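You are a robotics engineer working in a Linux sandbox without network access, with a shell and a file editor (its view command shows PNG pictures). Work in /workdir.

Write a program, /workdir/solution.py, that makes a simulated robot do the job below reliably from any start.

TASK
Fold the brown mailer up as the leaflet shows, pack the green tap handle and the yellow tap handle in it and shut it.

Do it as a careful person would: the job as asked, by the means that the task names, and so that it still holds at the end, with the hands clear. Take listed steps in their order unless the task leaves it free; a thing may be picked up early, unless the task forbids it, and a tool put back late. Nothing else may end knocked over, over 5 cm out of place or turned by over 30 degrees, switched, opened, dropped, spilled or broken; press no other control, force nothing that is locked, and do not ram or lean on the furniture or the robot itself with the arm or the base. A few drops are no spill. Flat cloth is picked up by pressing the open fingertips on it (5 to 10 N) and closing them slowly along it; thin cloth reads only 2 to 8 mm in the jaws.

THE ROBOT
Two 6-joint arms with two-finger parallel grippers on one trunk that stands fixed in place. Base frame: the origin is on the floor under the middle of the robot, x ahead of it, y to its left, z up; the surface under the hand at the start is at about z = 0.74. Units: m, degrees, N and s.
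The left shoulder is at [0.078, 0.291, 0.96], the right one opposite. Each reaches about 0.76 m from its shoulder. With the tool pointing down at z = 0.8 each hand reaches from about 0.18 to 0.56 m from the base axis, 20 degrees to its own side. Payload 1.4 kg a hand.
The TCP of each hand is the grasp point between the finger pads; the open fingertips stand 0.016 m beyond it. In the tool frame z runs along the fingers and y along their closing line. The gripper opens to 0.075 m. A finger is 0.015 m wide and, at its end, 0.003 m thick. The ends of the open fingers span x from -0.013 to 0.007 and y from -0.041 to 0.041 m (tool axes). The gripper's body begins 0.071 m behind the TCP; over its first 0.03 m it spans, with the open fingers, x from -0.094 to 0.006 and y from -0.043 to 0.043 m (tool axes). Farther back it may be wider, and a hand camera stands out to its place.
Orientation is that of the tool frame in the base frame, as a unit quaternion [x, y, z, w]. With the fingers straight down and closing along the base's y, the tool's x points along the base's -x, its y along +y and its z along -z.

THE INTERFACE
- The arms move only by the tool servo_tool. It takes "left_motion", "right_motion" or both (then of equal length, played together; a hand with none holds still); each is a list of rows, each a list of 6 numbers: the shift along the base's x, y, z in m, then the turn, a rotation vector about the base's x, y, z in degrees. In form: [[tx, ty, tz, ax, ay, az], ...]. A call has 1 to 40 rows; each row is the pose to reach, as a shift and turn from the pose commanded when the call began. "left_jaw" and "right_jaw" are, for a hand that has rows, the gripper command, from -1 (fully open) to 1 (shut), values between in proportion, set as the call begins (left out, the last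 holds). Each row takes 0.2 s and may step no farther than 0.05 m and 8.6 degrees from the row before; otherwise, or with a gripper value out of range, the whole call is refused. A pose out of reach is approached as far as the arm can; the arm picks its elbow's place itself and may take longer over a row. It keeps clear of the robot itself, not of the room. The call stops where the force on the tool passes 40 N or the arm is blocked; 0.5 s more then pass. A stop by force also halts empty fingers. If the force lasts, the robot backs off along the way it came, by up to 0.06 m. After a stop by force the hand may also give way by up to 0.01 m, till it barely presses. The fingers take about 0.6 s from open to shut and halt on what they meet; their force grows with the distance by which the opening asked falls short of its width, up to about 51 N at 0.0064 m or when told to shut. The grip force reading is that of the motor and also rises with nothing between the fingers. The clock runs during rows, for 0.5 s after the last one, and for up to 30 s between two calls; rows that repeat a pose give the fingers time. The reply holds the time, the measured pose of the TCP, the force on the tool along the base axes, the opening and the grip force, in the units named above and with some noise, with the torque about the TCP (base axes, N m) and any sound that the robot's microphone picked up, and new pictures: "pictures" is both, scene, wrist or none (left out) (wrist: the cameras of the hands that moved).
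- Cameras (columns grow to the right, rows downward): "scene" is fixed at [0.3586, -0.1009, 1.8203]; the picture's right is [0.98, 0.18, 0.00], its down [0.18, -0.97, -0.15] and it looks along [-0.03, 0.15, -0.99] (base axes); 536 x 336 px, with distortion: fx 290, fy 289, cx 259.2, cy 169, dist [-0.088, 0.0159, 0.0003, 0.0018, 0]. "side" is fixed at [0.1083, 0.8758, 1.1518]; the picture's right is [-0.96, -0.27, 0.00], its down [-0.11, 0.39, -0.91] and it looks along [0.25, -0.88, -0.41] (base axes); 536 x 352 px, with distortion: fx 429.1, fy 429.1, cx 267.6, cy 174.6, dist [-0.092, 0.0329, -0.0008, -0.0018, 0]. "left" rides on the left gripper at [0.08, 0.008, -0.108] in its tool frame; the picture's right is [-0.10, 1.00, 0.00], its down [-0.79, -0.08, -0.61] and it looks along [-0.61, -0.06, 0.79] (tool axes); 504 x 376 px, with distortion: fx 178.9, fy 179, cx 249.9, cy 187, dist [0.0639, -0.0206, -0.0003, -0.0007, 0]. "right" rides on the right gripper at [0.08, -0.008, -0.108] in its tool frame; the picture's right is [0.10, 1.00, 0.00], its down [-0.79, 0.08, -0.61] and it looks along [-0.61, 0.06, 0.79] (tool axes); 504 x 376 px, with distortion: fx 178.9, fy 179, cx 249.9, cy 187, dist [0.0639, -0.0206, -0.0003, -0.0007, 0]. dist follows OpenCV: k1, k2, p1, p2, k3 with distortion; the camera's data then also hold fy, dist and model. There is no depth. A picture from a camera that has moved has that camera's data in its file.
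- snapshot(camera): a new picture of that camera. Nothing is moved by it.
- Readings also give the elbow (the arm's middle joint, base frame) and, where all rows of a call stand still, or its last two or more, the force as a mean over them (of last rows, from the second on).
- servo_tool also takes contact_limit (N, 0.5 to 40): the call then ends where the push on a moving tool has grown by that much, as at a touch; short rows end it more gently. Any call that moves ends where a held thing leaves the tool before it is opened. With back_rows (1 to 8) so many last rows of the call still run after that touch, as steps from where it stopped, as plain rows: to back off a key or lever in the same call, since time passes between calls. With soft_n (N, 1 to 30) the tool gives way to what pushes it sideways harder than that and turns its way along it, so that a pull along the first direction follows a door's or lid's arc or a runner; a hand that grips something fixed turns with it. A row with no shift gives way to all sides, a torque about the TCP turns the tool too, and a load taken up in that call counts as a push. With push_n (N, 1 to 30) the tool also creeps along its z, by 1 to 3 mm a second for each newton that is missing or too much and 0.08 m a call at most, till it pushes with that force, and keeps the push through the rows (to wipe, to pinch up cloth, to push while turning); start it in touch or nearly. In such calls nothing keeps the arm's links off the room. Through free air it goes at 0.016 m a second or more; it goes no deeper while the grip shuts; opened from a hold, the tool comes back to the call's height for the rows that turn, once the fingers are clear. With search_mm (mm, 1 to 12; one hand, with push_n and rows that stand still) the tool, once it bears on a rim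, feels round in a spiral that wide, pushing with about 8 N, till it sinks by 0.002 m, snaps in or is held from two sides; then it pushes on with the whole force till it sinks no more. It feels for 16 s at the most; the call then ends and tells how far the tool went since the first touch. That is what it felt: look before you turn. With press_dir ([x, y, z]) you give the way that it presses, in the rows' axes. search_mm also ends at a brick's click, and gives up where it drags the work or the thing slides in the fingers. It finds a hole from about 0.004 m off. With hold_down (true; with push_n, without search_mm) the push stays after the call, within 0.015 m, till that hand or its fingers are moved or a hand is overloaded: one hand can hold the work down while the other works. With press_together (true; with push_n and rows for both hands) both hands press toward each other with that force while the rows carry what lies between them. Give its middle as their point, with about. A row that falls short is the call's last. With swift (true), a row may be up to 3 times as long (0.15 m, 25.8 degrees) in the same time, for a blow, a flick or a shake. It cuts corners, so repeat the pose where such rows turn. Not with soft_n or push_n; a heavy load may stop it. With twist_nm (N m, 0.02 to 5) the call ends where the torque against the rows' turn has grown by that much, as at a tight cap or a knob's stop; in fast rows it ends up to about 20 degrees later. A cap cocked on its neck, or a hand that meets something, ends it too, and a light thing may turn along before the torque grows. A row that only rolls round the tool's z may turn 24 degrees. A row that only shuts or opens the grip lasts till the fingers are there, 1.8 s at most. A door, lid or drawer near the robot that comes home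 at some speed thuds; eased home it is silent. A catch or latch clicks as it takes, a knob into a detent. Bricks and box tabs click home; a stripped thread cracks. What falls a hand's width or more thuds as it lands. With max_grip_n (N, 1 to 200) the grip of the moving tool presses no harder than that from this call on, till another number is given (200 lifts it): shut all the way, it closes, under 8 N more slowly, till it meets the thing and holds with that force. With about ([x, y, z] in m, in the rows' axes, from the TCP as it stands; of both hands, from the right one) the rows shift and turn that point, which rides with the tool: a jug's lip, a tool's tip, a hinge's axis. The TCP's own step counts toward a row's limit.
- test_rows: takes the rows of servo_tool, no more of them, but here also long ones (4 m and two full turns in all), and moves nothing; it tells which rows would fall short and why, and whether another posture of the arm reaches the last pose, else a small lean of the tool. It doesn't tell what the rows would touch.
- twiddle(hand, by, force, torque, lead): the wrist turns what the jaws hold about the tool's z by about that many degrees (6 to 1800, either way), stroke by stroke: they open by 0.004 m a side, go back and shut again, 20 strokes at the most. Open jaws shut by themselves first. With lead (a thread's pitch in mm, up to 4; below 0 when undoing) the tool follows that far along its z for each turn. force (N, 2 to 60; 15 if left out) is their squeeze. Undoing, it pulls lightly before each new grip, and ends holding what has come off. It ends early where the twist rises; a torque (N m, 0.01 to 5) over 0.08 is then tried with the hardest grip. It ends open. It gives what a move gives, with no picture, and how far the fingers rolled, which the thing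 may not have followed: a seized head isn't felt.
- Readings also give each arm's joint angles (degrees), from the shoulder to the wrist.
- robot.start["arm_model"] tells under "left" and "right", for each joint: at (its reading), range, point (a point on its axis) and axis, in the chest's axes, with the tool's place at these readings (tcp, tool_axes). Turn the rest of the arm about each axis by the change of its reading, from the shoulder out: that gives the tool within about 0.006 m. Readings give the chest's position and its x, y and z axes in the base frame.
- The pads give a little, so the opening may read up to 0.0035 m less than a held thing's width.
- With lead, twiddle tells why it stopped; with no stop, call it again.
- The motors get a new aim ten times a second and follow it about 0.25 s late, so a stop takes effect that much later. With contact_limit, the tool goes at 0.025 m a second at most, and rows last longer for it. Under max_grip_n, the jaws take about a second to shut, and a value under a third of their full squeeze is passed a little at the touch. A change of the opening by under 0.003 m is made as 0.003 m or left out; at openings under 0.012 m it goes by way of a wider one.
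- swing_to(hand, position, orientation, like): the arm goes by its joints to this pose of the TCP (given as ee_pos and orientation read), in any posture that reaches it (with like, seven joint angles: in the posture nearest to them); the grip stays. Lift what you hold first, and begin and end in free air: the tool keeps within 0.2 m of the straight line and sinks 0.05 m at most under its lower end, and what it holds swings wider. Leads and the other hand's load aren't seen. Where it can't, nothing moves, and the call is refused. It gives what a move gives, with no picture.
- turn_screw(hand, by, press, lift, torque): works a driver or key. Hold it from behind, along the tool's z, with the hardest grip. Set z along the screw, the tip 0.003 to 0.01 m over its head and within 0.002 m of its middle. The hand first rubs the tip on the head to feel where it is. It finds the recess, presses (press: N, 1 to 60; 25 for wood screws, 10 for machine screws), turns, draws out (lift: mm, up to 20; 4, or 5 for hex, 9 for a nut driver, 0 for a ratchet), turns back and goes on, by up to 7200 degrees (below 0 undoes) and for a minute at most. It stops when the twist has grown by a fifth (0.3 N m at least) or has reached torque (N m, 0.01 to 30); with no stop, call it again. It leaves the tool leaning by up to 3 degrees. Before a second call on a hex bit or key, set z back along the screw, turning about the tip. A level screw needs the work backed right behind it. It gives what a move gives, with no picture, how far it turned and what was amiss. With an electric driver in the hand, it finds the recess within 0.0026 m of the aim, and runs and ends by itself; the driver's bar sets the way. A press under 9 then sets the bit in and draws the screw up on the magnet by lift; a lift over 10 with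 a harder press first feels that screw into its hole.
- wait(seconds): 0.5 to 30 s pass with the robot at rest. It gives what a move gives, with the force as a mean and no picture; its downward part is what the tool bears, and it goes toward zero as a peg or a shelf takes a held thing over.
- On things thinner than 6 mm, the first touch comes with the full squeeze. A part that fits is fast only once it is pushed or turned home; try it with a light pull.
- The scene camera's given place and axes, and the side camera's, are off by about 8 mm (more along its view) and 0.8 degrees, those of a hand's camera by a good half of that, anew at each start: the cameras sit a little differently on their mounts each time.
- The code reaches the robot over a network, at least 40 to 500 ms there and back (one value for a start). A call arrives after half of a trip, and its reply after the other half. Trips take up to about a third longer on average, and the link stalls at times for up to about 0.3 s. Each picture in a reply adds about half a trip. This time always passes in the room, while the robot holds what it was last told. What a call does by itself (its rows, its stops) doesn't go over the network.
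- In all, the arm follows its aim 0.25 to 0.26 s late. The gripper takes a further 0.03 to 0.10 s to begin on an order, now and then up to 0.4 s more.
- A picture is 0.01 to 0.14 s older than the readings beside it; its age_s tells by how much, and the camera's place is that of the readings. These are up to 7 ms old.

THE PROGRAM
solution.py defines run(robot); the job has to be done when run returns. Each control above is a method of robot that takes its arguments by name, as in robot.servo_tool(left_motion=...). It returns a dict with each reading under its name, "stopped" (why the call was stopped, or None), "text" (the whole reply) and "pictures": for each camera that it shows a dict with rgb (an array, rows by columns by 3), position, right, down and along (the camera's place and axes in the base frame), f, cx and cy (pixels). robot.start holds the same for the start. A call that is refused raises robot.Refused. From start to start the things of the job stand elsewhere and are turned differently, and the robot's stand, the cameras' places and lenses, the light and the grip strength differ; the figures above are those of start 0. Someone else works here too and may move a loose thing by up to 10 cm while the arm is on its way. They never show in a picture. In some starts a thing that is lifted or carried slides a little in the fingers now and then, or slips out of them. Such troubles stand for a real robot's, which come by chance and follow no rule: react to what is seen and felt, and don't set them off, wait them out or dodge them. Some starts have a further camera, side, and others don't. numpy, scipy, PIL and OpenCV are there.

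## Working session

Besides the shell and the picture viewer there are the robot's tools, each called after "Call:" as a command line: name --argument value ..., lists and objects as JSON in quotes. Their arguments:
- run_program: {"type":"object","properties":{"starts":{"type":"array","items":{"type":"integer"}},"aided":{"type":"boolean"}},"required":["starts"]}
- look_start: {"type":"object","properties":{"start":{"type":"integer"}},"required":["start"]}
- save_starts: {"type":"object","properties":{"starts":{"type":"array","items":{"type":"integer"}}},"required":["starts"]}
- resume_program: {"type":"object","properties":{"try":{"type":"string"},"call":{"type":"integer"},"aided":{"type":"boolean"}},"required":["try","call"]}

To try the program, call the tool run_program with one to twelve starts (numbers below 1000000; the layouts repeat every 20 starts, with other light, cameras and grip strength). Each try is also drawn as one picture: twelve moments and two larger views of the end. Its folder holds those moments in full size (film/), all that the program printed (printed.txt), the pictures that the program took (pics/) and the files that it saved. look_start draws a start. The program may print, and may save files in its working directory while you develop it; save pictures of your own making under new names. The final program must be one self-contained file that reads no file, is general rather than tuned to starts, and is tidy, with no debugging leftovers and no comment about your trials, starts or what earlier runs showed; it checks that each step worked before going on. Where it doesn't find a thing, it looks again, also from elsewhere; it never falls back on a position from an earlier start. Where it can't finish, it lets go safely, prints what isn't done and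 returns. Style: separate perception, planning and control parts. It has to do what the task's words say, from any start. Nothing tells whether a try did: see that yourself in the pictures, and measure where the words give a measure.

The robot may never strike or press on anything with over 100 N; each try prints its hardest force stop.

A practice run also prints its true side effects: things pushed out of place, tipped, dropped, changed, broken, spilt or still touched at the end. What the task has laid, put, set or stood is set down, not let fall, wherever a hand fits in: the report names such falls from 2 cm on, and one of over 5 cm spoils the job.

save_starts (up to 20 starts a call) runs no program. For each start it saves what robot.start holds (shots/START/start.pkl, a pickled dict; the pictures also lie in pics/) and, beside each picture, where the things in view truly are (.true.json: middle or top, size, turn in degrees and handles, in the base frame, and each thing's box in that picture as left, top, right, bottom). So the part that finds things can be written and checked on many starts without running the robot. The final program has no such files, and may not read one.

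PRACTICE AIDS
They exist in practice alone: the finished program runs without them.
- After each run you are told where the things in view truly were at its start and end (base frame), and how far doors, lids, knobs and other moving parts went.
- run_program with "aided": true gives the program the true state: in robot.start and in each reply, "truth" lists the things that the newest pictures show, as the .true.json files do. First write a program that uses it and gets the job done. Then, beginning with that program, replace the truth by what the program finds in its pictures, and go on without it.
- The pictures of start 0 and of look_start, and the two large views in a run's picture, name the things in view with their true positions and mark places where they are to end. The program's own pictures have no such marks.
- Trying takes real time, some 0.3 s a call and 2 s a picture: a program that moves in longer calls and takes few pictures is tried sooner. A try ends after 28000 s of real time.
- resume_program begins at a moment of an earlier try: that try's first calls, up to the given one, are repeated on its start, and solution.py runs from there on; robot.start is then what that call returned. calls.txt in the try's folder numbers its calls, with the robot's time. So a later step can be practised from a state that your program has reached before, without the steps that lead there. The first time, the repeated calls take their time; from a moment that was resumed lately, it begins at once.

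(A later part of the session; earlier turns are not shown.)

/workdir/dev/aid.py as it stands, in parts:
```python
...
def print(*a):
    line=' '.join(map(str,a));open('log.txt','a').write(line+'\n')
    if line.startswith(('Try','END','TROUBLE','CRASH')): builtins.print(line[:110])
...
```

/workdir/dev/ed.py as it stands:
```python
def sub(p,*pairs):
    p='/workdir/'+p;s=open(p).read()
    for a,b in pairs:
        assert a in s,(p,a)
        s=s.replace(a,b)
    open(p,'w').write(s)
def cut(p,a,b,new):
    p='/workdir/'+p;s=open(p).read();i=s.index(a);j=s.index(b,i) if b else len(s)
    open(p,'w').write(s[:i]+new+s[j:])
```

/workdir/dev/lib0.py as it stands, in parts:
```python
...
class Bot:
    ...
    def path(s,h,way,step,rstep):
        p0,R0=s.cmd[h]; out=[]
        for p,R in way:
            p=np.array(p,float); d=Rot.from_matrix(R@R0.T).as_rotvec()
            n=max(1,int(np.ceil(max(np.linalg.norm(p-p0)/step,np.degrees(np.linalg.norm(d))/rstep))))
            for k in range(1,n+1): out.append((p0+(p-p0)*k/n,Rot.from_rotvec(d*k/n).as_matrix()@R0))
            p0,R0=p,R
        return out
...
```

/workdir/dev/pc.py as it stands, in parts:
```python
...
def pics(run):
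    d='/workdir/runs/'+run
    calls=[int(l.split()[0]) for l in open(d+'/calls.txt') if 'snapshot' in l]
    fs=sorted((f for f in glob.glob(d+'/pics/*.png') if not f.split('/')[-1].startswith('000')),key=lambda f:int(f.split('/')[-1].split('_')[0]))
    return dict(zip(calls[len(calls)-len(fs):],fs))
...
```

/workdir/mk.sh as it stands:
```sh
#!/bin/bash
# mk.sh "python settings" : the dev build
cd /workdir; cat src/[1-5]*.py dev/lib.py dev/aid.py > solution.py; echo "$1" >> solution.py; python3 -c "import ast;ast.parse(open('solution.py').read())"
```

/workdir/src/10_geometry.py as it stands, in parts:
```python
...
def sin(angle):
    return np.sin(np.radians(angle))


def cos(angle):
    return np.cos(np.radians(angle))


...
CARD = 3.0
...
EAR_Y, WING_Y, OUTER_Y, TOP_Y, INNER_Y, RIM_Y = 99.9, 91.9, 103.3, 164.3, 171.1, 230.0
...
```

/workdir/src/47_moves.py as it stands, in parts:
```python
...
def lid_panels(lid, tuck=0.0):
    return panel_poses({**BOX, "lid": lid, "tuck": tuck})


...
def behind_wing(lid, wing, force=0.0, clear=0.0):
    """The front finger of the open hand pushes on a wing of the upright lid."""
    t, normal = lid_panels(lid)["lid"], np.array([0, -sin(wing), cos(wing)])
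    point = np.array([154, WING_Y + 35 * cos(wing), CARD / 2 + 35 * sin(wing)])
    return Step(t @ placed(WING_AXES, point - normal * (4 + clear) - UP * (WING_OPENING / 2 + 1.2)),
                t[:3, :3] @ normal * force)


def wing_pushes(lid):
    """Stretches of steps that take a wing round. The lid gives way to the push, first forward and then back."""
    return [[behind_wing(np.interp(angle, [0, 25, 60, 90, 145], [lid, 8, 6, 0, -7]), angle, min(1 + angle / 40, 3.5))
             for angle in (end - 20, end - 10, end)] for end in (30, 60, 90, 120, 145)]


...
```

```bash
cd /workdir; cat src/50_control.py src/55_bench.py
```

```text
# ======================================================================================
# Control
# ======================================================================================

FRICTION_LAG = np.array([0.48, 0.5, 0.6, 0.85, 0.85, 0.85])
LAG_PER_TORQUE = np.array([0.1, 0.125, 0.09, 0.25, 1.2, 0.0]) / 1000
UNBORNE_WEIGHT = 0.03
JOINT_STIFFNESS = np.array([70.0, 70.0, 70.0, 20.0, 20.0, 10.0]) * 1000
ROW_SHIFT, ROW_TURN, MOST_ROWS = 48.0, 8.3, 40


def read_pose(reply, hand):
    x, y, z, w = unit(reply[f"{hand}_orientation"])
    v = np.array([x, y, z])
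    matrix = (w * w - v @ v) * np.eye(3) + 2 * np.outer(v, v) + 2 * w * np.cross(np.eye(3), v)
    return pose(matrix, np.array(reply[f"{hand}_ee_pos"]) * 1000)


class Arm:
    """One arm: its readings, its errors as far as they are known, and what it was last told."""

    def __init__(self, name, start):
        self.name = name
        chest = pose(np.array(start["chest axes"]).T, np.array(start["chest position"]) * 1000)
        self.chain = self.nominal = Chain(start["arm_model"][name], chest)
        self.mount = self.given_mount = inverse(read_pose(start, name)) @ camera_pose(start["pictures"][name])
        self.lags = np.array([FRICTION_LAG, FRICTION_LAG])
        self.read(start)
        self.give_in()

    def read(self, reply):
        coarse = np.array(reply[f"{self.name}_joint angles"])[JOINTS]
        fine = self.nominal.solve(read_pose(reply, self.name), coarse)
        self.q = coarse if fine is None or np.abs(fine - coarse).max() > 1 else fine
        self.opening = reply[f"{self.name}_gripper_width"] * 1000
        self.force = np.array(reply[f"{self.name}_wrist_force"])

    def give_in(self):
        """The robot has taken the measured pose as its command."""
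        self.aim, self.goal, self.push = self.q.copy(), self.q.copy(), np.zeros(3)

    @property
    def pose(self):
        return self.chain.forward(self.q)

    @property
    def target(self):
        return self.chain.forward(self.goal)

    @property
    def parts(self):
        return arm_parts(self.chain, self.q, self.opening)

    @property
    def miss(self):
        """From where the fingertips are to where they are meant to be."""
        return carry(self.target, TIP) - carry(self.pose, TIP)

    def trace(self, steps):
        """Joint readings that put the true tool at each step's pose."""
        goals = [self.goal]
        for step in steps:
            goals.append(self.chain.reach(step.pose, goals[-1], LEEWAY))
            if goals[-1] is None:
                raise Unreachable(f"the {self.name} arm cannot reach a pose that it needs")
        return np.array(goals[1:])

    def bend(self, q, push):
        """How far the soft joints must be commanded beyond their place to push with this force,
        and by how much more their friction then makes them trail."""
        torque, weight = self.chain.jacobian(q, TIP)[1][:3].T @ push, self.chain.weight(q)
        return (np.degrees((torque - UNBORNE_WEIGHT * weight) / JOINT_STIFFNESS),
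                LAG_PER_TORQUE * np.abs(torque - weight))

    def push_for(self, shift):
        """The force with which the soft joints resist this shift of the fingertips."""
        jacobian = self.chain.jacobian(self.q, TIP)[1][:3]
        return np.linalg.solve(jacobian / JOINT_STIFFNESS @ jacobian.T, shift)

    def lead(self, goals, steps, linger):
        """Commands for the rows: ahead of the goal by the friction's lag while a joint moves."""
        aims, bend = [], self.bend(self.goal, self.push)[0]
        was = self.goal if np.any(self.push) else self.q
        for goal, step in zip(goals, steps):
            before, (bend, lag) = bend, self.bend(goal, step.push)
            way = np.clip((goal - was) / 0.04 + np.clip((bend - before) / 0.1, -1, 1), -1, 1)
            aims.append(goal + bend + way * (lag + np.where(way > 0, *self.lags)))
            was = goal
        aims += [aims[-1]] * linger + [was + bend]
        limits = self.chain.limits
        return np.clip([self.kept_off(aim) for aim in aims], limits[:, 0] + 0.3, limits[:, 1] - 0.3), way

    def kept_off(self, aim):
        """The command, moved ahead if it lies in the space that the robot keeps free before its trunk."""
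        short = 4.0 - trunk_gap(self.nominal, aim)
        moved = self.nominal.solve(shifted(self.nominal.forward(aim), (short, 0, 0)), aim) if short > 0 else None
        return aim if moved is None else moved

    def learn(self, way):
        """After a move through free air, what is left of each joint's error is a lag misjudged."""
        for j in np.flatnonzero(np.abs(way) == 1):
            row = 0 if way[j] > 0 else 1
            self.lags[row, j] += 0.5 * np.clip((self.goal[j] - self.q[j]) * way[j], -0.4, 0.4)


class Rig:
    """Both arms and the cameras."""

    def __init__(self, robot):
        self.robot = robot
        self.reply = robot.start
        self.clicks = 0
        self.adrift = set()
        self.scene = camera_pose(robot.start["pictures"]["scene"])
        self.casts = {camera: colour_cast(picture["rgb"]) for camera, picture in robot.start["pictures"].items()}
        self.arms = {hand: Arm(hand, robot.start) for hand in HANDS}

    def call(self, control, **arguments):
        self.reply = getattr(self.robot, control)(**arguments)
        self.clicks += "click" in self.reply["text"]
        for arm in self.arms.values():
            arm.read(self.reply)
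        return self.reply

    def look(self, camera):
        """A new picture, with what the arms cover left out of account."""
        view = View(camera, self.robot.snapshot(camera=camera)["pictures"][camera], self.casts[camera])
        if camera in self.arms:
            arm = self.arms[camera]
            joints = arm.nominal.solve(view.given @ inverse(arm.given_mount), arm.q)
            view.joints = arm.q if joints is None else joints
            view.opening, view.pose = arm.opening, arm.chain.forward(view.joints) @ arm.mount
        else:
            view.pose = self.scene
        view.hide([part for arm in self.arms.values() for part in arm.parts])
        return view

    def move(self, paths, speed=30.0, spin=6.0, jaws=None, linger=1, free=False, **options):
        """Takes the hands along their paths of steps together; speed and spin are for one row."""
        steps = {hand: subdivide(Step(self.arms[hand].target, self.arms[hand].push), path, speed, spin)
                 for hand, path in paths.items()}
        count = max(map(len, steps.values()))
        aims, goals, ways = {}, {}, {}
        for hand, own in steps.items():
            arm = self.arms[hand]
            goals[hand] = arm.trace(own)
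            aims[hand], ways[hand] = arm.lead(goals[hand], own, linger + count - len(own))
        for hand, opening in (jaws or {}).items():
            options[f"{hand}_jaw"] = float(np.clip(1 - 2 * opening / JAW_SPAN, -1, 1))
        self.play(aims, options)
        for hand, own in steps.items():
            arm = self.arms[hand]
            arm.goal, arm.push = goals[hand][-1], own[-1].push
            if free:
                arm.learn(ways[hand])

    def paced(self, rows):
        """The rows, with more between them wherever one step would be too long."""
        last, out = {hand: self.arms[hand].aim for hand in rows[0]}, []
        for row in rows:
            parts = max(row_count(*map(self.arms[hand].nominal.forward, (last[hand], row[hand])),
                                  ROW_SHIFT, ROW_TURN, (0, 0, 0)) for hand in row)
            out += [{hand: last[hand] + (row[hand] - last[hand]) * (k + 1) / parts for hand in row}
                    for k in range(parts)]
            last = row
        return out

    def play(self, aims, options):
        """Sends joint commands as rows. A stop because card has slid off the fingers is no trouble."""
        rows = [dict(zip(aims, row)) for row in zip(*aims.values())]
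        while rows:
            rows = self.paced(rows)
            chunk, rows = rows[:MOST_ROWS], rows[MOST_ROWS:]
            for hand in chunk[0]:
                arm = self.arms[hand]
                origin = arm.nominal.forward(arm.aim)
                options[f"{hand}_motion"] = [
                    [*(t[:3, 3] - origin[:3, 3]) / 1000, *rotation_vector(t[:3, :3] @ origin[:3, :3].T)]
                    for t in (arm.nominal.forward(row[hand]) for row in chunk)]
                arm.aim = chunk[-1][hand]
            reply = self.call("servo_tool", **options)
            if "left the tool" in (reply["stopped"] or ""):
                held = {hand: arm.aim for hand, arm in self.arms.items()}
                rows = [{**held, **row} for row in chunk[int(re.search(r"row (\d+)", reply["stopped"])[1]) - 1:] + rows]
                for arm in self.arms.values():
                    arm.aim = arm.q.copy()
            elif reply["stopped"] or "out of reach" in reply["text"]:
                for hand in HANDS if reply["stopped"] else chunk[0]:
                    self.arms[hand].give_in()
                    self.adrift.add(hand)
                raise Trouble(f"a move ended early: {reply['stopped'] or 'out of reach'}")

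    def anchor(self, hand):
        """After a move that ended early, makes sure of a free hand's command by giving it anew."""
        if hand in self.adrift:
            arm = self.arms[hand]
            arm.give_in()
            self.call("swing_to", hand=hand, position=self.reply[f"{hand}_ee_pos"],
                      orientation=self.reply[f"{hand}_orientation"], like=self.reply[f"{hand}_joint angles"])
            self.adrift.remove(hand)

    def follow(self, paths, speed=5.0, most=8.0, rows=2, gain=(0.8, 0.8, 0.8)):
        """Takes hands along paths against a load, pushing harder, up to a limit, wherever they fall behind."""
        steps = {hand: subdivide(Step(self.arms[hand].target, self.arms[hand].push), path, speed, 6.0)
                 for hand, path in paths.items()}
        extra = {hand: np.zeros(3) for hand in paths}
        for first in range(0, max(map(len, steps.values())), rows):
            self.move({hand: [Step(step.pose, step.push + extra[hand]) for step in own[first:first + rows]]
                       for hand, own in steps.items() if first < len(own)})
            for hand in paths:
                extra[hand] += gain * self.arms[hand].push_for(self.arms[hand].miss * np.sign(gain))
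                extra[hand] *= min(1.0, most / (np.linalg.norm(extra[hand]) + 1e-9))

    def settle(self, *hands, within=0.7):
        """Nudges hands that are in free air until they are where they are meant to be."""
        for _ in range(3):
            off = [hand for hand in hands if np.linalg.norm(self.arms[hand].miss) > within]
            if not off:
                return
            self.move({hand: [Step(self.arms[hand].target)] for hand in off}, linger=2, free=True)

    def grip(self, hand, opening, **options):
        """Opens or shuts the fingers while the arm holds still."""
        self.call("servo_tool", **{f"{hand}_motion": [[0.0] * 6] * 2,
                                   f"{hand}_jaw": float(np.clip(1 - 2 * opening / JAW_SPAN, -1, 1))}, **options)


class Bench:
    """The hands at the table: what is known of the things on it, and moves in the mailer's frame."""

    def __init__(self, rig):
        self.rig = rig
        self.place = self.leaflet = self.calibrated_at = None
        self.folds = {name: 0.0 for name in PANELS if name != "floor"}
        self.locked = set()
        self.handles = {}
        self.holds = {}
        self.laden = set()

    def world(self, hand, step):
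        step, frame = as_step(step), self.place @ MIRROR[hand]
        return Step(frame @ step.pose @ MIRROR[hand], frame[:3, :3] @ step.push)

    def local(self, hand, measured=False):
        """Where a hand is meant to be, or is, in the frame of its moves."""
        arm = self.rig.arms[hand]
        return MIRROR[hand] @ inverse(self.place) @ (arm.pose if measured else arm.target) @ MIRROR[hand]

    def go(self, hand, path, opening=None, **options):
        self.rig.move({hand: [self.world(hand, step) for step in path]},
                      jaws=None if opening is None else {hand: opening}, **options)

    def follow(self, hand, path, **options):
        self.rig.follow({hand: [self.world(hand, step) for step in path]}, **options)

    def withdraw(self, hand, *shifts, back=0.0, speed=15.0):
        """Stops pushing, draws the tool back along its fingers and then shifts it."""
        tool = self.local(hand)
        self.go(hand, [tool, drawn_back(tool, back)] + [shifted(drawn_back(tool, back), s) for s in shifts], speed=speed)

    def obstacles(self):
        things = [(self.place, mailer_points(self.folds)), (self.leaflet, LEAFLET_POINTS), (np.eye(4), [UP])]
        things += [(place, HANDLE_POINTS) for place in self.handles.values()]
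        return np.vstack([carry(place, points) for place, points in things if place is not None])

    def router(self, hand, opening, things):
        arm = self.rig.arms[hand]
        return Router(arm.chain, SIDE[hand], max(arm.opening, opening), things,
                      np.vstack(self.rig.arms[OTHER[hand]].parts))

    def travel(self, hand, tool, opening=None):
        """Takes a hand through free air to a pose in the base frame."""
        self.let_go(hand)
        arm = self.rig.arms[hand]
        if opening in (None, JAW_SPAN) and arm.opening > 70 and row_count(arm.target, tool, 10, 3) == 1:
            return
        path = self.router(hand, opening or 0.0, self.obstacles()).plan(arm.goal, tool)
        self.rig.move({hand: path}, speed=40, spin=8, jaws=None if opening is None else {hand: opening}, free=True)

    def approach(self, hand, step, opening=None):
        self.travel(hand, self.world(hand, step).pose, opening)

    def step_aside(self, *hands):
        for hand in hands:
            self.travel(hand, aside(hand), JAW_SPAN)

    def look(self, camera):
        """A picture, with the arms and the leaflet left out of account."""
        view = self.rig.look(camera)
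        if self.leaflet is not None:
            view.hide([carry(self.leaflet, LEAFLET_POINTS)], 6)
        return view

    def search(self, what, hands, finder, least):
        """What a finder makes out with this least fit, in pictures from more and more places."""
        place, fit = finder(self.look("scene"))
        for hand in hands:
            for viewpoint in searching(hand):
                if fit < least:
                    self.travel(hand, viewpoint, JAW_SPAN)
                    place, fit = finder(self.look(hand))
        if fit < least:
            raise Trouble(f"{what} is nowhere to be seen")
        return place

    def locate(self, colour):
        """Finds a handle, first with its own hand's camera near where it was and then anywhere."""
        hand, fit = HANDLES[colour], 0.0
        if colour in self.handles:
            place, fit = find_handle(self.look(hand), colour, self.handles[colour][:3, 3])
        if fit < 0.33:
            place = self.search(f"the {colour} handle", [hand], lambda view: find_handle(view, colour), 0.33)
        self.handles[colour] = place

    def look_out(self, hand):
        self.travel(hand, lookout(hand, self.place), JAW_SPAN)

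    def measure(self, views, doubtful):
        place, folds, fit = track(views, self.place, self.folds, doubtful, self.locked)
        if fit < 50:
            raise Trouble("the pictures do not show the mailer as it should be")
        self.place, self.folds = place, folds

    def survey(self, looker=None, expected=None):
        """Measures the mailer's place and folds anew. A free hand may go to where it sees it well."""
        self.folds.update(expected or {})
        if looker:
            self.look_out(looker)
        self.measure([self.rig.look(camera) for camera in ("scene", *HANDS)], list(expected or {}))

    def take_stock(self):
        """Measures the mailer with all of its folds in doubt."""
        self.look_out("left")
        self.survey("right", self.folds)

    def poke(self, hand, points, lift, push):
        """Feels for the table with shut fingers and goes along points on it, so much higher or with such a push.
        Tells whether the arm reaches them."""
        arm = self.rig.arms[hand]
        self.step_aside(OTHER[hand])
        router = Router(arm.chain, SIDE[hand], 0, carry(self.leaflet, LEAFLET_POINTS), UP[None])
        tools = next((way for way in poking(hand, points) if router.allows(
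            arm.q, [shifted(way[0], 50 * UP)] + [shifted(tool, 5 * UP) for tool in way], 18)), None)
        if tools is None:
            return False
        self.travel(hand, shifted(tools[0], 50 * UP), 0)
        self.rig.settle(hand)
        for height in range(24, -37, -4):
            self.rig.move({hand: [shifted(tools[0], height * UP)]}, speed=8)
            if arm.miss[2] < -7:
                break
        tools = [shifted(tool, (height - arm.miss[2]) * UP + lift) for tool in tools]
        self.rig.follow({hand: [Step(tool, push) for tool in tools]}, speed=10, most=2, rows=3, gain=(0.8, 0.8, 0))
        self.rig.move({hand: [tools[-1], shifted(tools[-1], 50 * UP)]}, speed=12)
        self.step_aside(hand)
        return True

    def hold(self, hand, spot):
        """Presses the mailer on the table with a hand's fingertips."""
        if self.holds.get(hand) == spot:
            return
        lean, point, force, opening = HOLDS[spot]
        point = np.array([*point, CARD])
        self.approach(hand, touching(lean, point, clear=70), opening)
        self.go(hand, [touching(lean, point, clear=9)], free=True)
        self.rig.settle(hand)
        self.go(hand, [touching(lean, point), touching(lean, point, force=force)], speed=3)
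        self.holds[hand] = spot

    def hold_wall(self, hand, wall):
        """Pinches a wall of the box and presses it on the table."""
        if self.holds.get(hand) == wall:
            return
        grip, thickest = WALL_GRIPS[wall]
        self.approach(hand, shifted(grip, (-15, 0, 50)), 36)
        self.go(hand, [shifted(grip, 26 * UP)], free=True)
        self.rig.settle(hand)
        self.go(hand, [grip], speed=10)
        self.pinch(hand, f"the {wall}", 1.0, thickest)
        self.go(hand, [Step(grip, -10 * UP)])
        self.holds[hand] = wall

    def let_go(self, hand):
        spot = self.holds.pop(hand, None)
        if spot in WALL_GRIPS:
            self.go(hand, [self.local(hand)])
            self.rig.grip(hand, 30)
            self.withdraw(hand, (0, 0, 26), (-18, 0, 60))
        elif spot == "back wall":
            self.withdraw(hand, (15, 10, 0), (15, 70, 20))
        elif spot == "lid":
            self.withdraw(hand, back=80)
        elif spot:
            self.withdraw(hand, (0, 0, 65))

    def pinch(self, hand, what, thinnest=1.0, thickest=4.5):
        self.rig.grip(hand, 0)
        if not thinnest < self.rig.arms[hand].opening < thickest:
            raise Trouble(f"the {hand} fingers did not get hold of {what}")

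    def require(self, fold, low, high=180.0):
        if not low < self.folds[fold] < high:
            raise Trouble(f"the crease of the {fold} stands at {self.folds[fold]:.0f} degrees")

    def release(self):
        """Gets both hands off whatever they are at."""
        for hand in sorted(HANDS, key=self.holds.__contains__):
            arm = self.rig.arms[hand]
            if hand in self.holds:
                self.let_go(hand)
            elif arm.pose[2, 3] < TABLE_Z + 190:
                self.rig.move({hand: [arm.pose]})
                if hand in self.laden and arm.opening > HANDLE_WIDTH / 2:
                    self.rig.move({hand: [shifted(arm.pose, (TABLE_Z + 5 - carry(arm.pose, TIP)[2]) * UP)]}, speed=8)
                self.laden.discard(hand)
                self.rig.grip(hand, arm.opening + 20 * (arm.opening > 1), max_grip_n=200)
                self.rig.move({hand: [drawn_back(arm.target, 60)]}, speed=10)
            self.rig.anchor(hand)
        self.step_aside(*HANDS)
```

```bash
cd /workdir; ls runs | tail -15; cat runs/097_start228/log.txt | cut -c1-220 | head -90; cat runs/097_start228/printed.txt | tail
```

```text
094_start290
095_start220
095_start226
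095_start227
095_start228
095_start229
095_start231
095_start232
095_start234
095_start235
095_start239
095_start243
095_start310
096_start220
097_start228
== 12 fold the wings call 805 t 0
  c812 l 91,127,100 m-1,0,-2 p0,0,0 o54 box1,0,1 
  c816 l 82,127,100 m1,1,0 p-1,0,0 o54 box1,0,1 Lw=6
  c820 l 74,127,103 m1,1,0 p-1,0,0 o54 box1,0,1 Lw=9
  c824 l 70,126,105 m-2,1,-1 p-1,0,0 o54 box1,0,1 Lw=11
  c828 l 63,125,107 m-3,0,-2 p-2,0,0 o54 box1,0,1 
  c832 l 59,124,107 m-4,-1,-3 p-2,-1,0 o54 box1,0,1 Lw=16
  c836 l 54,120,104 m-3,-1,-2 p-2,-2,-1 o54 box0,0,1 Lw=30
  c840 l 44,110,100 m4,4,2 p-3,-3,-1 o54 box0,0,1 Lw=58
  c844 l 47,106,105 m-1,2,-2 p-1,-3,0 o54 box0,0,1 Lw=61
  c848 l 45,103,103 m-1,0,-1 p-1,-2,0 o54 box0,0,1 Lw=69
  c852 l 45,94,104 m0,2,-2 p-1,-2,0 o54 box0,0,1 lid=-1 Lw=91
  c856 l 44,86,106 m1,5,-3 p1,-3,0 o54 box0,0,1 lid=-5 Lw=104
  c860 l 49,85,105 m-2,0,-2 p1,-2,0 o54 box0,0,1 Lw=108
  c864 l 52,77,105 m-1,2,-2 p2,-2,-1 o54 box0,0,1 lid=-8 Lw=120
  c868 l 57,70,108 m-3,4,-5 p2,-3,0 o54 box0,0,1 lid=-10 Lw=131
  c872 l 62,69,105 m-3,0,-3 p2,-1,-1 o54 box0,0,1 Lw=136
  c876 l 63,67,103 m-2,-1,-2 p1,-1,-1 o54 box0,0,1 Lw=139
  c880 l 45,63,101 m0,-2,1 p0,0,0 o34 box1,0,1 lid=-8
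  c884 l 50,62,102 m-1,-1,0 p0,0,0 o18 box1,0,1 tuck=48 Lw=156
  c888 l 50,62,103 m0,-1,0 p0,0,0 o6 box1,0,1 lid=-0 Lw=172
  pinch a folded wing 6.1
  c893 l 53,68,104 m1,0,-1 p0,0,0 o54 box1,0,1 lid=-6 Lw=134
  c897 l 51,113,104 m-2,-1,-1 p0,0,0 o54 box1,0,1 Lw=101
56 fold_wing c902 [372.4, 0.0, -1.2] d[-1, -1, 0] e[-1.9, -0.4, -0.6] fit177  | Rt~83/79
57 fold_wings c909 [375.3, 0.9, -0.9] d[3, 1, 0] e[0.1, -1.6, -0.3] fit338  | Rt~83/79
  pinch the near wall 2.6
58 fold_wings c924 [371.4, 0.0, 1.4] d[-5, 4, 0] e[-0.9, -0.4, 0.0] fit182  | Rt~83/79
  c932 r 89,128,99 m-1,0,-1 p0,0,0 o54 box1,0,0 
  c936 r 80,127,101 m2,-1,1 p-1,0,0 o54 box1,0,0 
  c940 r 73,127,101 m1,-1,2 p-1,0,0 o54 box1,0,0 Rw=22
  c944 r 66,127,102 m2,0,2 p-1,0,0 o54 box1,0,0 Rw=27
  c948 r 60,125,105 m0,0,-1 p-1,0,1 o54 box1,0,0 Rw=31
  c952 r 56,122,102 m0,0,2 p-2,1,0 o54 box1,0,0 Rw=37
  c956 r 51,119,99 m0,1,4 p-2,1,0 o54 box1,0,0 Rw=43
  c960 r 48,113,103 m-1,-1,-1 p-2,1,2 o54 box1,0,0 Rw=53
  c964 r 46,109,96 m0,0,6 p-1,3,0 o54 box1,0,0 Rw=67
  c968 r 47,103,104 m-2,0,-2 p-2,2,2 o54 box1,0,0 Rw=76
  c972 r 37,93,101 m7,-4,2 p-2,2,2 o54 box1,0,0 Rw=95
  c976 r 40,88,97 m5,-3,6 p1,3,0 o54 box1,0,0 lid=-10 Rw=98
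  c980 r 47,85,100 m0,0,4 p1,2,1 o54 box2,1,1 lid=-15 Rw=86
  c984 r 51,79,100 m-1,1,3 p1,1,2 o54 box5,2,2 lid=-9 Rw=54
  c988 r 55,72,103 m-1,-2,0 p2,3,0 o54 box5,2,2 Rw=47
  c992 r 62,68,103 m-3,-1,0 p2,1,0 o54 box5,2,2 Rw=41
  c996 r 63,67,105 m-2,0,-3 p1,0,1 o54 box5,2,2 
  c1000 r 47,63,97 m-2,2,6 p0,0,0 o34 box5,2,2 lid=-3
  c1004 r 53,64,101 m-4,3,2 p0,0,0 o18 box4,4,2 Rw=24
  c1008 r 51,66,102 m-2,5,1 p0,0,0 o2 box2,4,1 lid=-1 Rw=4
  pinch a folded wing 2.2
Try 1 to fold the wings: the right fingers did not get hold of a folded wing.
  at ['fold_wings:2435', 'fold_wing:2420', 'pinch:2627', 'pinch:1912']
  state F=91 lid=-1 Lbe=90 Lfe=90 Lo=90 Lt=82 Li=97 Rbe=90 Ro=90 Rt=78 Ri=101 Rw=4
TROUBLE 12 fold the wings
Try 1 to fold the wings: the right fingers did not get hold of a folded wing.
TROUBLE 12 fold the wings
```

```bash
cd /workdir; cat src/10_geometry.py | sed -n 120,219p; cat dev/aid.py
```

```text
def mailer_panels():
    """name: (parent, point on the crease, axis of the crease, outline), parents first."""
    def whole(half, closing):
        back = [(x, -y, half[i - 1][2] if i else closing) for i, (x, y, _) in enumerate(half)]
        return half + back[::-1]

    panels = {
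        "floor": (None, None, None, whole([(FRONT_X, OUTER_Y, FOLD), (BACK_X, OUTER_Y, FOLD)], FOLD)),
        "front": ("floor", (FRONT_X, 0), (0, 1), whole(
            [(-102.5, 2, CUT), (-104, 5.5, CUT), (-107.5, 9.3, CUT), (FRONT_EDGE, 11, CUT),
             (FRONT_EDGE, EAR_Y, FOLD), (FRONT_X, EAR_Y, FOLD)], CUT)),
        "back": ("floor", (BACK_X, 0), (0, -1), whole([(BACK_X, EAR_Y, FOLD), (LID_X, EAR_Y, FOLD)], FOLD)),
        "lid": ("back", (LID_X, 0), (0, -1), whole([(LID_X, WING_Y, FOLD), (TUCK_X, WING_Y, FOLD)], FOLD)),
        "tuck": ("lid", (TUCK_X, 0), (0, -1), whole(
            [(TUCK_X, 88.5, CUT), (248, 88.5, CUT), (256, 85, CUT), (263, 78, CUT), (BLANK_END, 68, CUT)], FOLD)),
    }
    sided = {
        "front ear": ("front", EAR_Y, [(-111.5, EAR_Y, CUT), (-111, 123, CUT), (-96, 146, CUT), (-58, 146, CUT),
                                       (-55, 143, CUT), (-55, EAR_Y, FOLD)]),
        "back ear": ("back", EAR_Y, [(55, EAR_Y, CUT), (55, 143, CUT), (58, 146, CUT), (95, 146, CUT),
                                     (109.5, 124, CUT), (110.5, EAR_Y, FOLD)]),
        "wing": ("lid", WING_Y, [(115, WING_Y, CUT), (116, 101, CUT), (120, 112, CUT), (127, 122, CUT),
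                                 (137, 131, CUT), (147, 138, CUT), (157, 144, CUT), (187, 144, CUT),
                                 (205.5, WING_Y, FOLD)]),
        "outer": ("floor", OUTER_Y, [(-52.5, OUTER_Y, CUT), (-52.5, TOP_Y, FOLD), (52.5, TOP_Y, CUT),
                                     (52.5, OUTER_Y, FOLD)]),
        "top": ("outer", TOP_Y, [(-48.5, TOP_Y, CUT), (-48.3, INNER_Y, FOLD), (48.3, INNER_Y, CUT),
                                 (48.5, TOP_Y, FOLD)]),
        "inner": ("top", INNER_Y, [(-48.3, INNER_Y, CUT), (-46, RIM_Y, CUT), (-10, RIM_Y, CUT), (-9, 233.5, CUT),
                                   (9, 233.5, CUT), (10, RIM_Y, CUT), (46, RIM_Y, CUT), (48.3, INNER_Y, FOLD)]),
    }
    for hand, s in SIDE.items():
        for name, (parent, y, outline) in sided.items():
            parent = parent if parent in panels else f"{hand} {parent}"
            panels[f"{hand} {name}"] = (parent, (0, s * y), (s, 0), [(u, s * v, cut) for u, v, cut in outline])
    return panels


PANELS = mailer_panels()


def panel_poses(folds):
    """Where each panel is in the mailer's frame, as a move from its place in the flat blank."""
    poses = {}
    for name, (parent, point, axis, _) in PANELS.items():
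        if parent is None:
            poses[name] = np.eye(4)
        else:
            poses[name] = poses[parent] @ turn_about(np.array([*point, CARD / 2]),
                                                     np.array([*axis, 0.0]) * folds.get(name, 0.0))
    return poses


def fill(corners, spacing):
    """Points all over a polygon, and along its sides."""
    corners = np.array([c[:2] for c in corners], np.float32)
    grid = np.stack(np.meshgrid(*map(np.arange, corners.min(axis=0), corners.max(axis=0), [spacing] * 2)), axis=-1)
    points = [p for p in grid.reshape(-1, 2) if cv2.pointPolygonTest(corners, tuple(map(float, p)), False) > 0]
    for a, b in zip(corners, np.roll(corners, -1, axis=0)):
        points += list(np.linspace(a, b, int(np.linalg.norm(b - a) / spacing) + 1, endpoint=False))
    return np.array(points)


def at_height(points, z):
    return np.c_[points, np.full(len(points), z)]


def lattice(xs, ys):
    return np.stack(np.meshgrid(xs, ys), axis=-1).reshape(-1, 2)


PANEL_POINTS = {name: at_height(fill(panel[3], 5.0), CARD / 2) for name, panel in PANELS.items()}


def mailer_points(folds):
    return np.vstack([carry(t, PANEL_POINTS[name]) for name, t in panel_poses(folds).items()])


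# ======================================================================================
# A tap handle. Its frame: origin on the table under its middle, x toward the paddle's end.
# The leaflet. Its frame: origin at the middle of its foot, x the way that it leans.
# ======================================================================================

HANDLES = {"green": "left", "yellow": "right"}
HANDLE_TOP, HANDLE_WIDTH = 18.0, 35.0
HANDLE_PROFILE = np.array([(-75, 8), (-61, 8), (-60, 9.5), (-29, 9.8), (-1, 17), (68, 19), (75, 14)])
HANDLE_OUTLINE = np.vstack([HANDLE_PROFILE, HANDLE_PROFILE[::-1] * [1, -1]])
HANDLE_POINTS = np.vstack([at_height(fill(HANDLE_OUTLINE, 8.0), z) for z in (0, HANDLE_TOP)])
LEAFLET_WIDTH, LEAFLET_LENGTH, LEAFLET_LEAN = 420.0, 297.0, 25.0
TABLE_DEPTH = 487.0  # from the leaflet's foot to the near edge


def on_leaflet(points):
    """Points given by their way up the leaflet and across it."""
    return np.c_[points[:, 0] * sin(LEAFLET_LEAN), points[:, 1], points[:, 0] * cos(LEAFLET_LEAN)]


LEAFLET_POINTS = on_leaflet(lattice(np.linspace(0, LEAFLET_LENGTH, 31), np.linspace(-0.5, 0.5, 43) * LEAFLET_WIDTH))


class Spy:
    """keeps the newest pictures and truth"""
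    def __init__(s,robot): s.r=robot;s.start=robot.start;s.Refused=robot.Refused;s.pics={};s.T={};s.calls=0;s.t=0
    def __getattr__(s,n):
        def f(**k):
            r=getattr(s.r,n)(**k);s.calls+=1;s.t=r.get('time_s',s.t)
            if n=='snapshot':
                c=k['camera'];p=dict(r['pictures'][c]);p['rgb']=cv2.imencode('.png',np.asarray(p['rgb'],np.uint8))[1];s.pics[c]=p;s.T.update(truth(r))
            elif r.get('stopped'): print('  STOP',r['stopped'][:100])
            elif 'out of reach' in r['text']: print('  REACH',[l for l in r['text'].split('\n') if 'reach' in l])
            return r
        return f
def short(folds,was=None):
    return ' '.join(f"{AB[k]}={a:.0f}" for k,a in folds.items() if abs(a-(was or {}).get(k,0))>(1.6 if was else .6))
def caller():
    fs=[f.name for f in traceback.extract_stack() if hasattr(Job,f.name) and f.name not in('survey','measure','look','go','follow','__init__','peek')]
    return fs[-1] if fs else '?'
class Traced(Rig):
    def move(s,paths,*a,**k):
        Rig.move(s,paths,*a,**k)
        if not k.get('free') and 'job' in NOW: NOW['job'].peek(list(paths)[0])
NOW={}
class Aided(Job):
    C=np.eye(4);n=0;last={}
    def log(s,kind,**d):
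        spy=s.rig.robot;s.n+=1
        pickle.dump(dict(kind=kind,by=caller(),job=plain(s),pics=dict(spy.pics),T=dict(spy.T),**d),open('log%03d.pkl'%s.n,'wb'));spy.pics={};spy.T={}
    def calibrate(s):
        spy=s.rig.robot;look=s.rig.look;V=[]
        def keep(c): v=look(c);V.append((c,spy.pics[c],v.joints,v.opening));return v
        s.rig.look=keep;before=plain(s.place)
        try: Job.calibrate(s)
        finally: del s.rig.look;s.log('cal',views=V,before=before)
        s.rig.look('scene')
        if 'brown mailer' in spy.T:
            t=true_place(spy.T);s.C=s.place@inverse(t);print('cal: place off',place_of(s.place)-place_of(t),'leaflet',place_of(s.leaflet))
    def measure(s,views,changed):
        spy=s.rig.robot;T=dict(spy.T);s.log('survey',changed=changed);F=true_folds(T);was=s.place;t0=time.process_time()
        place,folds,fit=track(views,s.place,s.folds,changed,s.locked)
        e=place_of(place)-place_of(s.C@true_place(T)) if 'brown mailer' in T else np.full(3,np.nan)
        bad=' '.join(f"{AB[k]}~{folds[k]:.0f}/{a:.0f}" for k,a in F.items() if abs(folds[k]-a)>3.5)
        print(f"{s.n} {caller()} c{spy.calls} {place_of(place).round(1).tolist()} d{(place_of(place)-place_of(was)).round().astype(int).tolist()} e{e.round(1).tolist()} fit{fit:.0f}",short(F,s.last),'|',bad);s.last={**s.last,**F}
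        if fit<50: raise Trouble("the pictures do not show the mailer as it should be")
        s.place,s.folds=place,folds
    def regauge(s,c,grasp):
        g=Job.regauge(s,c,grasp);T=s.rig.robot.T.get(c+' tap handle');a=s.rig.arms[HANDLES[c]]
        if T: print('  regauge',c,round(g[0,3],1),'true',(inverse(s.C@planar(T['centre'][0]*1000,T['centre'][1]*1000,T['yaw']))@a.pose)[:2,3].round(1),'o',round(a.opening,1))
        return g
    def peek(s,hand,force=False):
        if caller() not in TRACE and not force: return
        spy=s.rig.robot;spy.T={}
        for c in PEEK or (hand,): spy.snapshot(camera=c)
        F=true_folds(spy.T);P=place_of(inverse(s.place)@s.C@true_place(spy.T)).round() if 'brown mailer' in spy.T else np.zeros(3)
        I=lambda v:','.join(str(int(round(x))) for x in v);a=s.rig.arms[hand]
        print(f'  c{spy.calls}',hand[0],I(carry(s.local(hand,True),TIP)),'m'+I(a.miss),'p'+I(a.push),f'o{a.opening:.0f}','box'+I(P) if np.abs(P).max()>0 else '',short(F,s.last));s.last={**s.last,**F}
    def locate(s,c):
        Job.locate(s,c);T=s.rig.robot.T.get(c+' tap handle');s.log('handle',colour=c)
        if T: print(f'{s.n} {c}',place_of(s.handles[c]).round().tolist(),'off',wrap(place_of(s.handles[c])-place_of(s.C@planar(T['centre'][0]*1000,T['centre'][1]*1000,T['yaw']))).round(1).tolist())
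    def nudge_blank(s):
        Job.nudge_blank(s);T=s.rig.robot.T
        print('  nudged',place_of(s.place).round(),place_of(s.C@true_place(T)).round() if 'brown mailer' in T else '')
    def poke(s,hand,points,*a):
        r=Job.poke(s,hand,points,*a)
        if r: print('  poked',hand,points[0].round(),points[-1].round())
        return r
    def pinch(s,hand,what,*a):
        try: Job.pinch(s,hand,what,*a)
        finally: print('  pinch',what,round(s.rig.arms[hand].opening,1))
    def release(s):
        e=sys.exc_info()[1];print('  at',[f'{f.name}:{f.lineno}' for f in traceback.extract_tb(e.__traceback__)][1:]) if e else 0
        spy=s.rig.robot;spy.T={}
        for c in ('scene',*HANDS): spy.snapshot(camera=c)
        print('  state',short(true_folds(spy.T)));s.log('fail');Job.release(s)
import sys,builtins
def print(*a):
    line=' '.join(map(str,a));open('log.txt','a').write(line+'\n')
    if line.startswith(('Try','END','TROUBLE','CRASH')): builtins.print(line[:110])
TRACE=();PEEK=HANDS;GOES=HANDS;RESUME=None;UNTIL=99
def run(robot):
    spy=Spy(robot);first=0
    if RESUME:
        d=pickle.load(open('/workdir/runs/%s/step%02d.pkl'%RESUME,'rb'));job=unplain(d['job']);job.rig.robot=spy;first=RESUME[1];spy.calls=d['calls']
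    else: job=Aided(Traced(spy))
    NOW["job"]=job
    for k,(what,step) in list(enumerate(STEPS))[first:UNTIL]:
        if k>first:
            job.rig.call('wait',seconds=0.5);pickle.dump(dict(job=plain(job),calls=spy.calls),open('step%02d.pkl'%k,'wb'))
        print(f'== {k} {what} call {spy.calls} t {spy.t:.0f}')
        try:
            if not persist(job,what,getattr(Aided,step.__name__)): print('TROUBLE',k,what);return
        except Exception as e:
            print('CRASH',k,repr(e));print(traceback.format_exc());return
    print('END t',spy.t)
```

```bash
cd /workdir; python3 - <<'E'
import sys; sys.path.insert(0,'dev')
from ed import *
sub('src/47_moves.py',
('''    """The front finger of the open hand pushes on a wing of the upright lid."""
    t, normal = lid_panels(lid)["lid"], np.array([0, -sin(wing), cos(wing)])
    point = np.array([154, WING_Y + 35 * cos(wing), CARD / 2 + 35 * sin(wing)])
''','''    """The front finger of the open hand pushes on a wing of the upright lid, well inside its rounded edge."""
    t, normal = lid_panels(lid)["lid"], np.array([0, -sin(wing), cos(wing)])
    way = np.interp(wing, (30, 70, 110, 145), (35, 28, 28, 32))
    point = np.array([159, WING_Y + way * cos(wing), CARD / 2 + way * sin(wing)])
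'''),
("[lid, 8, 6, 0, -7]), angle, min(1 + angle / 40, 3.5))","[lid, 8, 6, -2, -9]), angle, min(1 + angle / 35, 3.8))"))
E
./mk.sh "UNTIL=13;TRIES=1;TRACE=('fold_wing',);PEEK=('scene','right','left');RESUME=('095_start228',12)"; grep -A40 "== 12" runs/095_start228/log.txt | cut -c1-200 | head -60
```

```text
== 12 fold the wings call 805 t 1628
  pinch a folded wing 6.1
56 fold_wing c837 [373.0, 0.3, -1.2] d[-1, 0, 0] e[-1.2, -0.2, -0.6] fit189 Lw=97 | Rt~83/79
57 fold_wings c844 [376.1, 1.9, -0.8] d[3, 2, 0] e[0.9, -0.6, -0.3] fit342 tuck=49 | Rt~83/79
  pinch the near wall 2.6
58 fold_wings c859 [372.2, -2.6, 1.2] d[-4, 1, 0] e[-1.0, -0.0, -0.2] fit179  | Rt~83/79
  pinch a folded wing 0.0
Try 1 to fold the wings: the right fingers did not get hold of a folded wing.
  at ['fold_wings:2399', 'fold_wing:2384', 'pinch:2591', 'pinch:1901']
  state F=91 lid=6 Lfe=90 Lo=90 Lt=82 Li=98 Lw=96 Rbe=90 Ro=90 Rt=79 Ri=100 Rw=33
60 take_stock c900 [373.3, 4.3, 0.8] d[1, 7, 0] e[1.1, -0.2, -0.6] fit380 Rw=33 | Rt~83/79
61 fold_wings c903 [373.3, 4.4, 0.8] d[0, 0, 0] e[1.1, -0.1, -0.6] fit379  | Rt~83/79
  pinch the near wall 2.6
62 fold_wings c918 [374.8, -2.3, 1.8] d[-1, 2, 1] e[-1.5, -0.8, -0.6] fit203 lid=0 | 
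  pinch a folded wing 0.0
Try 2 to fold the wings: the right fingers did not get hold of a folded wing.
  at ['fold_wings:2399', 'fold_wing:2384', 'pinch:2591', 'pinch:1901']
  state F=90 lid=7 Lfe=90 Lo=90 Lt=82 Li=98 Lw=96 Rbe=90 Ro=90 Rt=78 Ri=101 Rw=36
64 take_stock c958 [366.6, 2.0, -4.4] d[-8, 4, -6] e[0.3, -0.5, -0.8] fit369 tuck=45 Rw=36 | Rt~83/78 Ri~97/101
65 fold_wings c961 [366.6, 2.0, -4.4] d[0, 0, 0] e[0.3, -0.4, -0.8] fit368  | Rt~83/78 Ri~97/101
  pinch the near wall 2.6
66 fold_wings c976 [374.7, -2.2, 1.0] d[-1, 2, 0] e[-0.6, -0.7, -0.4] fit201  | Rt~83/78
  pinch a folded wing 0.0
Try 3 to fold the wings: the right fingers did not get hold of a folded wing.
  at ['fold_wings:2399', 'fold_wing:2384', 'pinch:2591', 'pinch:1901']
  state F=90 lid=6 Lfe=90 Lo=90 Lt=82 Li=98 Lw=96 Rbe=90 Ro=90 Rt=78 Ri=101 Rw=37
68 take_stock c1016 [365.1, 5.5, -3.1] d[-10, 8, -4] e[0.9, -0.9, -0.5] fit357 tuck=44 | Rt~83/78 Ri~97/101
69 fold_wings c1020 [365.1, 5.8, -3.0] d[0, 0, 0] e[0.9, -0.6, -0.4] fit361  | Rt~83/78 Ri~97/101
  pinch the near wall 2.6
70 fold_wings c1035 [373.3, -2.9, 1.0] d[-3, 1, 0] e[-1.0, -0.4, -0.4] fit197  | Rt~83/78
  pinch a folded wing 0.0
Try 4 to fold the wings: the right fingers did not get hold of a folded wing.
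  at ['fold_wings:2399', 'fold_wing:2384', 'pinch:2591', 'pinch:1901']
  state F=90 lid=7 Lfe=90 Lo=90 Lt=82 Li=98 Lw=96 Rbe=90 Ro=90 Rt=78 Ri=101 Rw=38
TROUBLE 12 fold the wings
```

Call:
resume_program --try "095_start228" --call 805 --aided true

```text
start 228: the program ran to its end; ended at 1731 s after 92 calls; force stops 0; side effects: none; picture: runs/098_start228/film.png
truly, at the start (base frame, m): brown mailer middle [0.266, -0.018, 0.741], turned -105.0 degrees; green tap handle middle [0.432, 0.332, 0.749], turned -152.0 degrees; brown mailer inside top [0.27, -0.019, 0.743], turned -105.0 degrees; yellow tap handle middle [0.372, -0.281, 0.749], turned -135.0 degrees; brown mailer left inner wall middle [0.316, 0.176, 0.741], turned to -0.0 degrees (shut 90.0, open 0.0); brown mailer left wall top middle [0.308, 0.144, 0.741], turned to -0.0 degrees (shut 90.0, open 0.0); brown mailer left outer wall middle [0.299, 0.111, 0.741], turned to -0.0 degrees (shut 90.0, open 0.0); brown mailer left back ear middle [0.374, 0.08, 0.741], turned to 0.0 degrees (shut 90.0, open 0.0); brown mailer right back ear middle [0.313, -0.157, 0.741], turned to 0.0 degrees (shut 90.0, open 0.0); brown mailer right outer wall middle [0.232, -0.148, 0.741], turned to -0.0 degrees (shut 90.0, open 0.0); brown mailer right wall top middle [0.223, -0.181, 0.741], turned to -0.0 degrees (shut 90.0, open 0.0); brown mailer right lid wing middle [0.394, -0.17, 0.741], turned to 0.0 degrees (shut 90.0, open 0.0); brown mailer left front ear middle [0.218, 0.12, 0.741], turned to -0.0 degrees (shut 90.0, open 0.0); brown mailer left lid wing middle [0.452, 0.051, 0.741], turned to 0.0 degrees (shut 90.0, open 0.0); brown mailer back wall middle [0.345, -0.039,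 0.741], turned to -0.0 degrees (shut 90.0, open 0.0); brown mailer right inner wall middle [0.215, -0.213, 0.741], turned to -0.0 degrees (shut 90.0, open 0.0)
truly, at the end (base frame, m): brown mailer middle [0.377, 0.001, 0.741], turned -88.0 degrees; green tap handle middle [0.396, 0.001, 0.752], turned 92.0 degrees; brown mailer inside top [0.381, 0.001, 0.743], turned -88.0 degrees; yellow tap handle middle [0.355, -0.003, 0.752], turned -89.0 degrees; brown mailer left lid wing middle [0.412, 0.114, 0.852], turned to 25.5 degrees (shut 90.0, open 0.0); brown mailer right lid wing middle [0.422, -0.111, 0.852], turned to 20.2 degrees (shut 90.0, open 0.0)
truly, parts that move: brown mailer left inner wall turns from 90 (shut) to 0 (open) degrees: -0 at the start, -0 to 97.7 on the way, 97.7 at the end; brown mailer left wall top turns from 90 (shut) to 0 (open) degrees: -0 at the start, -0 to 81.6 on the way, 81.6 at the end; brown mailer left outer wall turns from 90 (shut) to 0 (open) degrees: -0 at the start, -0 to 89.6 on the way, 89.6 at the end; brown mailer left back ear turns from 90 (shut) to 0 (open) degrees: 0 at the start, 0 to 89.5 on the way, 89.5 at the end; brown mailer right back ear turns from 90 (shut) to 0 (open) degrees: 0 at the start, 0 to 0 on the way, 0 at the end; brown mailer right outer wall turns from 90 (shut) to 0 (open) degrees: -0 at the start, -0 to 89.7 on the way, 89.7 at the end; brown mailer right wall top turns from 90 (shut) to 0 (open) degrees: -0 at the start, -0 to 79 on the way, 78.9 at the end; brown mailer right lid wing turns from 90 (shut) to 0 (open) degrees: 0 at the start, 0 to 20.3 on the way, 20.2 at the end
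Try 1 to fold the wings: the left fingers did not get hold of a folded wing.
TROUBLE 12 fold the wings
```

```bash
cd /workdir; cat runs/098_start228/log.txt | cut -c1-220 | head -90; cat dev/pc.py
```

```text
== 12 fold the wings call 805 t 0
  c813 l 91,127,105 m-1,0,-3 p0,0,0 o54 box1,0,1 
  c817 l 80,127,104 m2,1,2 p-1,0,0 o54 box1,0,1 lid=-3 Lw=6
  c821 l 75,126,107 m0,1,0 p-1,0,0 o54 box1,0,1 lid=-0 Lw=9
  c825 l 67,126,112 m1,1,-3 p-1,0,0 o54 box1,0,1 lid=6
  c829 l 61,126,111 m-2,0,-2 p-1,0,-1 o54 box1,0,1 lid=11 Lw=12
  c833 l 60,123,111 m-4,-2,-2 p-2,-1,0 o54 box1,0,1 Lw=14
  c837 l 50,115,107 m3,1,1 p-2,-2,0 o54 box1,0,1 Lw=40
  c841 l 50,109,106 m1,2,2 p-2,-2,0 o54 box1,0,1 Lw=51
  c845 l 55,106,109 m-2,1,-1 p-1,-3,0 o54 box1,0,1 Lw=47
  c849 l 62,99,110 m-9,-2,-3 p-1,-3,0 o54 box1,0,1 Lw=36
  c853 l 67,92,112 m-13,-2,-5 p1,-4,0 o54 box1,-2,1 Lw=26
  c857 l 67,89,112 m-11,-4,-4 p-1,-3,0 o54 box1,-2,1 
  c861 l 68,85,113 m-11,-3,-5 p-1,-3,0 o54 box1,-2,0 
  c865 l 71,75,115 m-13,4,-7 p2,-3,0 o54 box1,-3,0 
  c869 l 71,75,113 m-10,-1,-6 p0,-1,0 o54 box1,-3,1 
  c873 l 72,70,110 m-7,-1,-4 p0,-1,0 o54 box1,-3,1 
  c877 l 63,69,110 m-18,-8,-7 p0,0,0 o34 box0,-3,1 tuck=48
  c881 l 58,64,107 m-9,-3,-5 p0,0,0 o18 box0,-3,1 lid=10
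  c885 l 51,63,104 m-1,-2,-2 p0,0,0 o0 box0,-3,1 lid=7
  pinch a folded wing 0.0
Try 1 to fold the wings: the left fingers did not get hold of a folded wing.
  at ['fold_wings:2436', 'fold_wing:2421', 'pinch:2628', 'pinch:1913']
  state B=91 F=90 lid=7 tuck=48 Lbe=90 Lo=90 Lt=82 Li=98 Lw=26 Ro=90 Rt=79 Ri=100
TROUBLE 12 fold the wings
import sys,glob,cv2,numpy as np
def pics(run):
    d='/workdir/runs/'+run
    calls=[int(l.split()[0]) for l in open(d+'/calls.txt') if 'snapshot' in l]
    fs=sorted((f for f in glob.glob(d+'/pics/*.png') if not f.split('/')[-1].startswith('000')),key=lambda f:int(f.split('/')[-1].split('_')[0]))
    return dict(zip(calls[len(calls)-len(fs):],fs))
if __name__=='__main__':
    ims=[]
    for a in sys.argv[1:]:
        run,cs=a.split(':');P=pics(run)
        for c in cs.split(','):
            im=cv2.imread(P[int(c)]);im=cv2.resize(im,(504,376));cv2.putText(im,run[-3:]+' '+c,(5,20),0,.6,(0,0,255),2);ims.append(im)
    cols=3;rows=(len(ims)+2)//3;W=np.zeros((376*rows,504*cols,3),np.uint8)
    for k,i in enumerate(ims): W[376*(k//3):376*(k//3+1),504*(k%3):504*(k%3+1)]=i
    cv2.imwrite('/workdir/v/s.png',W)
```

```bash
cd /workdir; head -30 runs/098_start228/calls.txt | cut -c1-100; python3 - <<'E'
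import sys; sys.path.insert(0,'dev')
from pc import pics
P=pics('098_start228'); print(list(P.items())[:12])
E
```

```text
1 3.9 s servo_tool
2 4.3 s snapshot
3 6.8 s snapshot
4 7.6 s snapshot
5 8.3 s snapshot
6 12.6 s servo_tool
7 13.0 s snapshot
8 15.7 s servo_tool
9 16.1 s snapshot
10 18.6 s servo_tool
11 19.0 s snapshot
12 22.4 s servo_tool
13 22.8 s snapshot
14 25.8 s servo_tool
15 26.1 s snapshot
16 29.5 s servo_tool
17 29.9 s snapshot
18 33.1 s servo_tool
19 33.5 s snapshot
20 36.5 s servo_tool
21 36.8 s snapshot
22 39.6 s servo_tool
23 40.0 s snapshot
24 46.6 s servo_tool
25 46.9 s snapshot
26 51.8 s servo_tool
27 55.6 s servo_tool
28 55.9 s snapshot
29 58.7 s servo_tool
30 59.1 s snapshot
[(811, '/workdir/runs/098_start228/pics/878_scene.png'), (812, '/workdir/runs/098_start228/pics/879_right.png'), (813, '/workdir/runs/098_start228/pics/880_left.png'), (815, '/workdir/runs/098_start228/pics/882_scene.png'), (816, '/workdir/runs/098_start228/pics/883_right.png'), (817, '/workdir/runs/098_start228/pics/884_left.png'), (819, '/workdir/runs/098_start228/pics/886_scene.png'), (820, '/workdir/runs/098_start228/pics/887_right.png'), (821, '/workdir/runs/098_start228/pics/888_left.png'), (823, '/workdir/runs/098_start228/pics/890_scene.png'), (824, '/workdir/runs/098_start228/pics/891_right.png'), (825, '/workdir/runs/098_start228/pics/892_left.png')]
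```

```bash
cd /workdir; python3 dev/pc.py 098_start228:833,837,841,845,849,853,832,840,848
```

```text
(no output)
```

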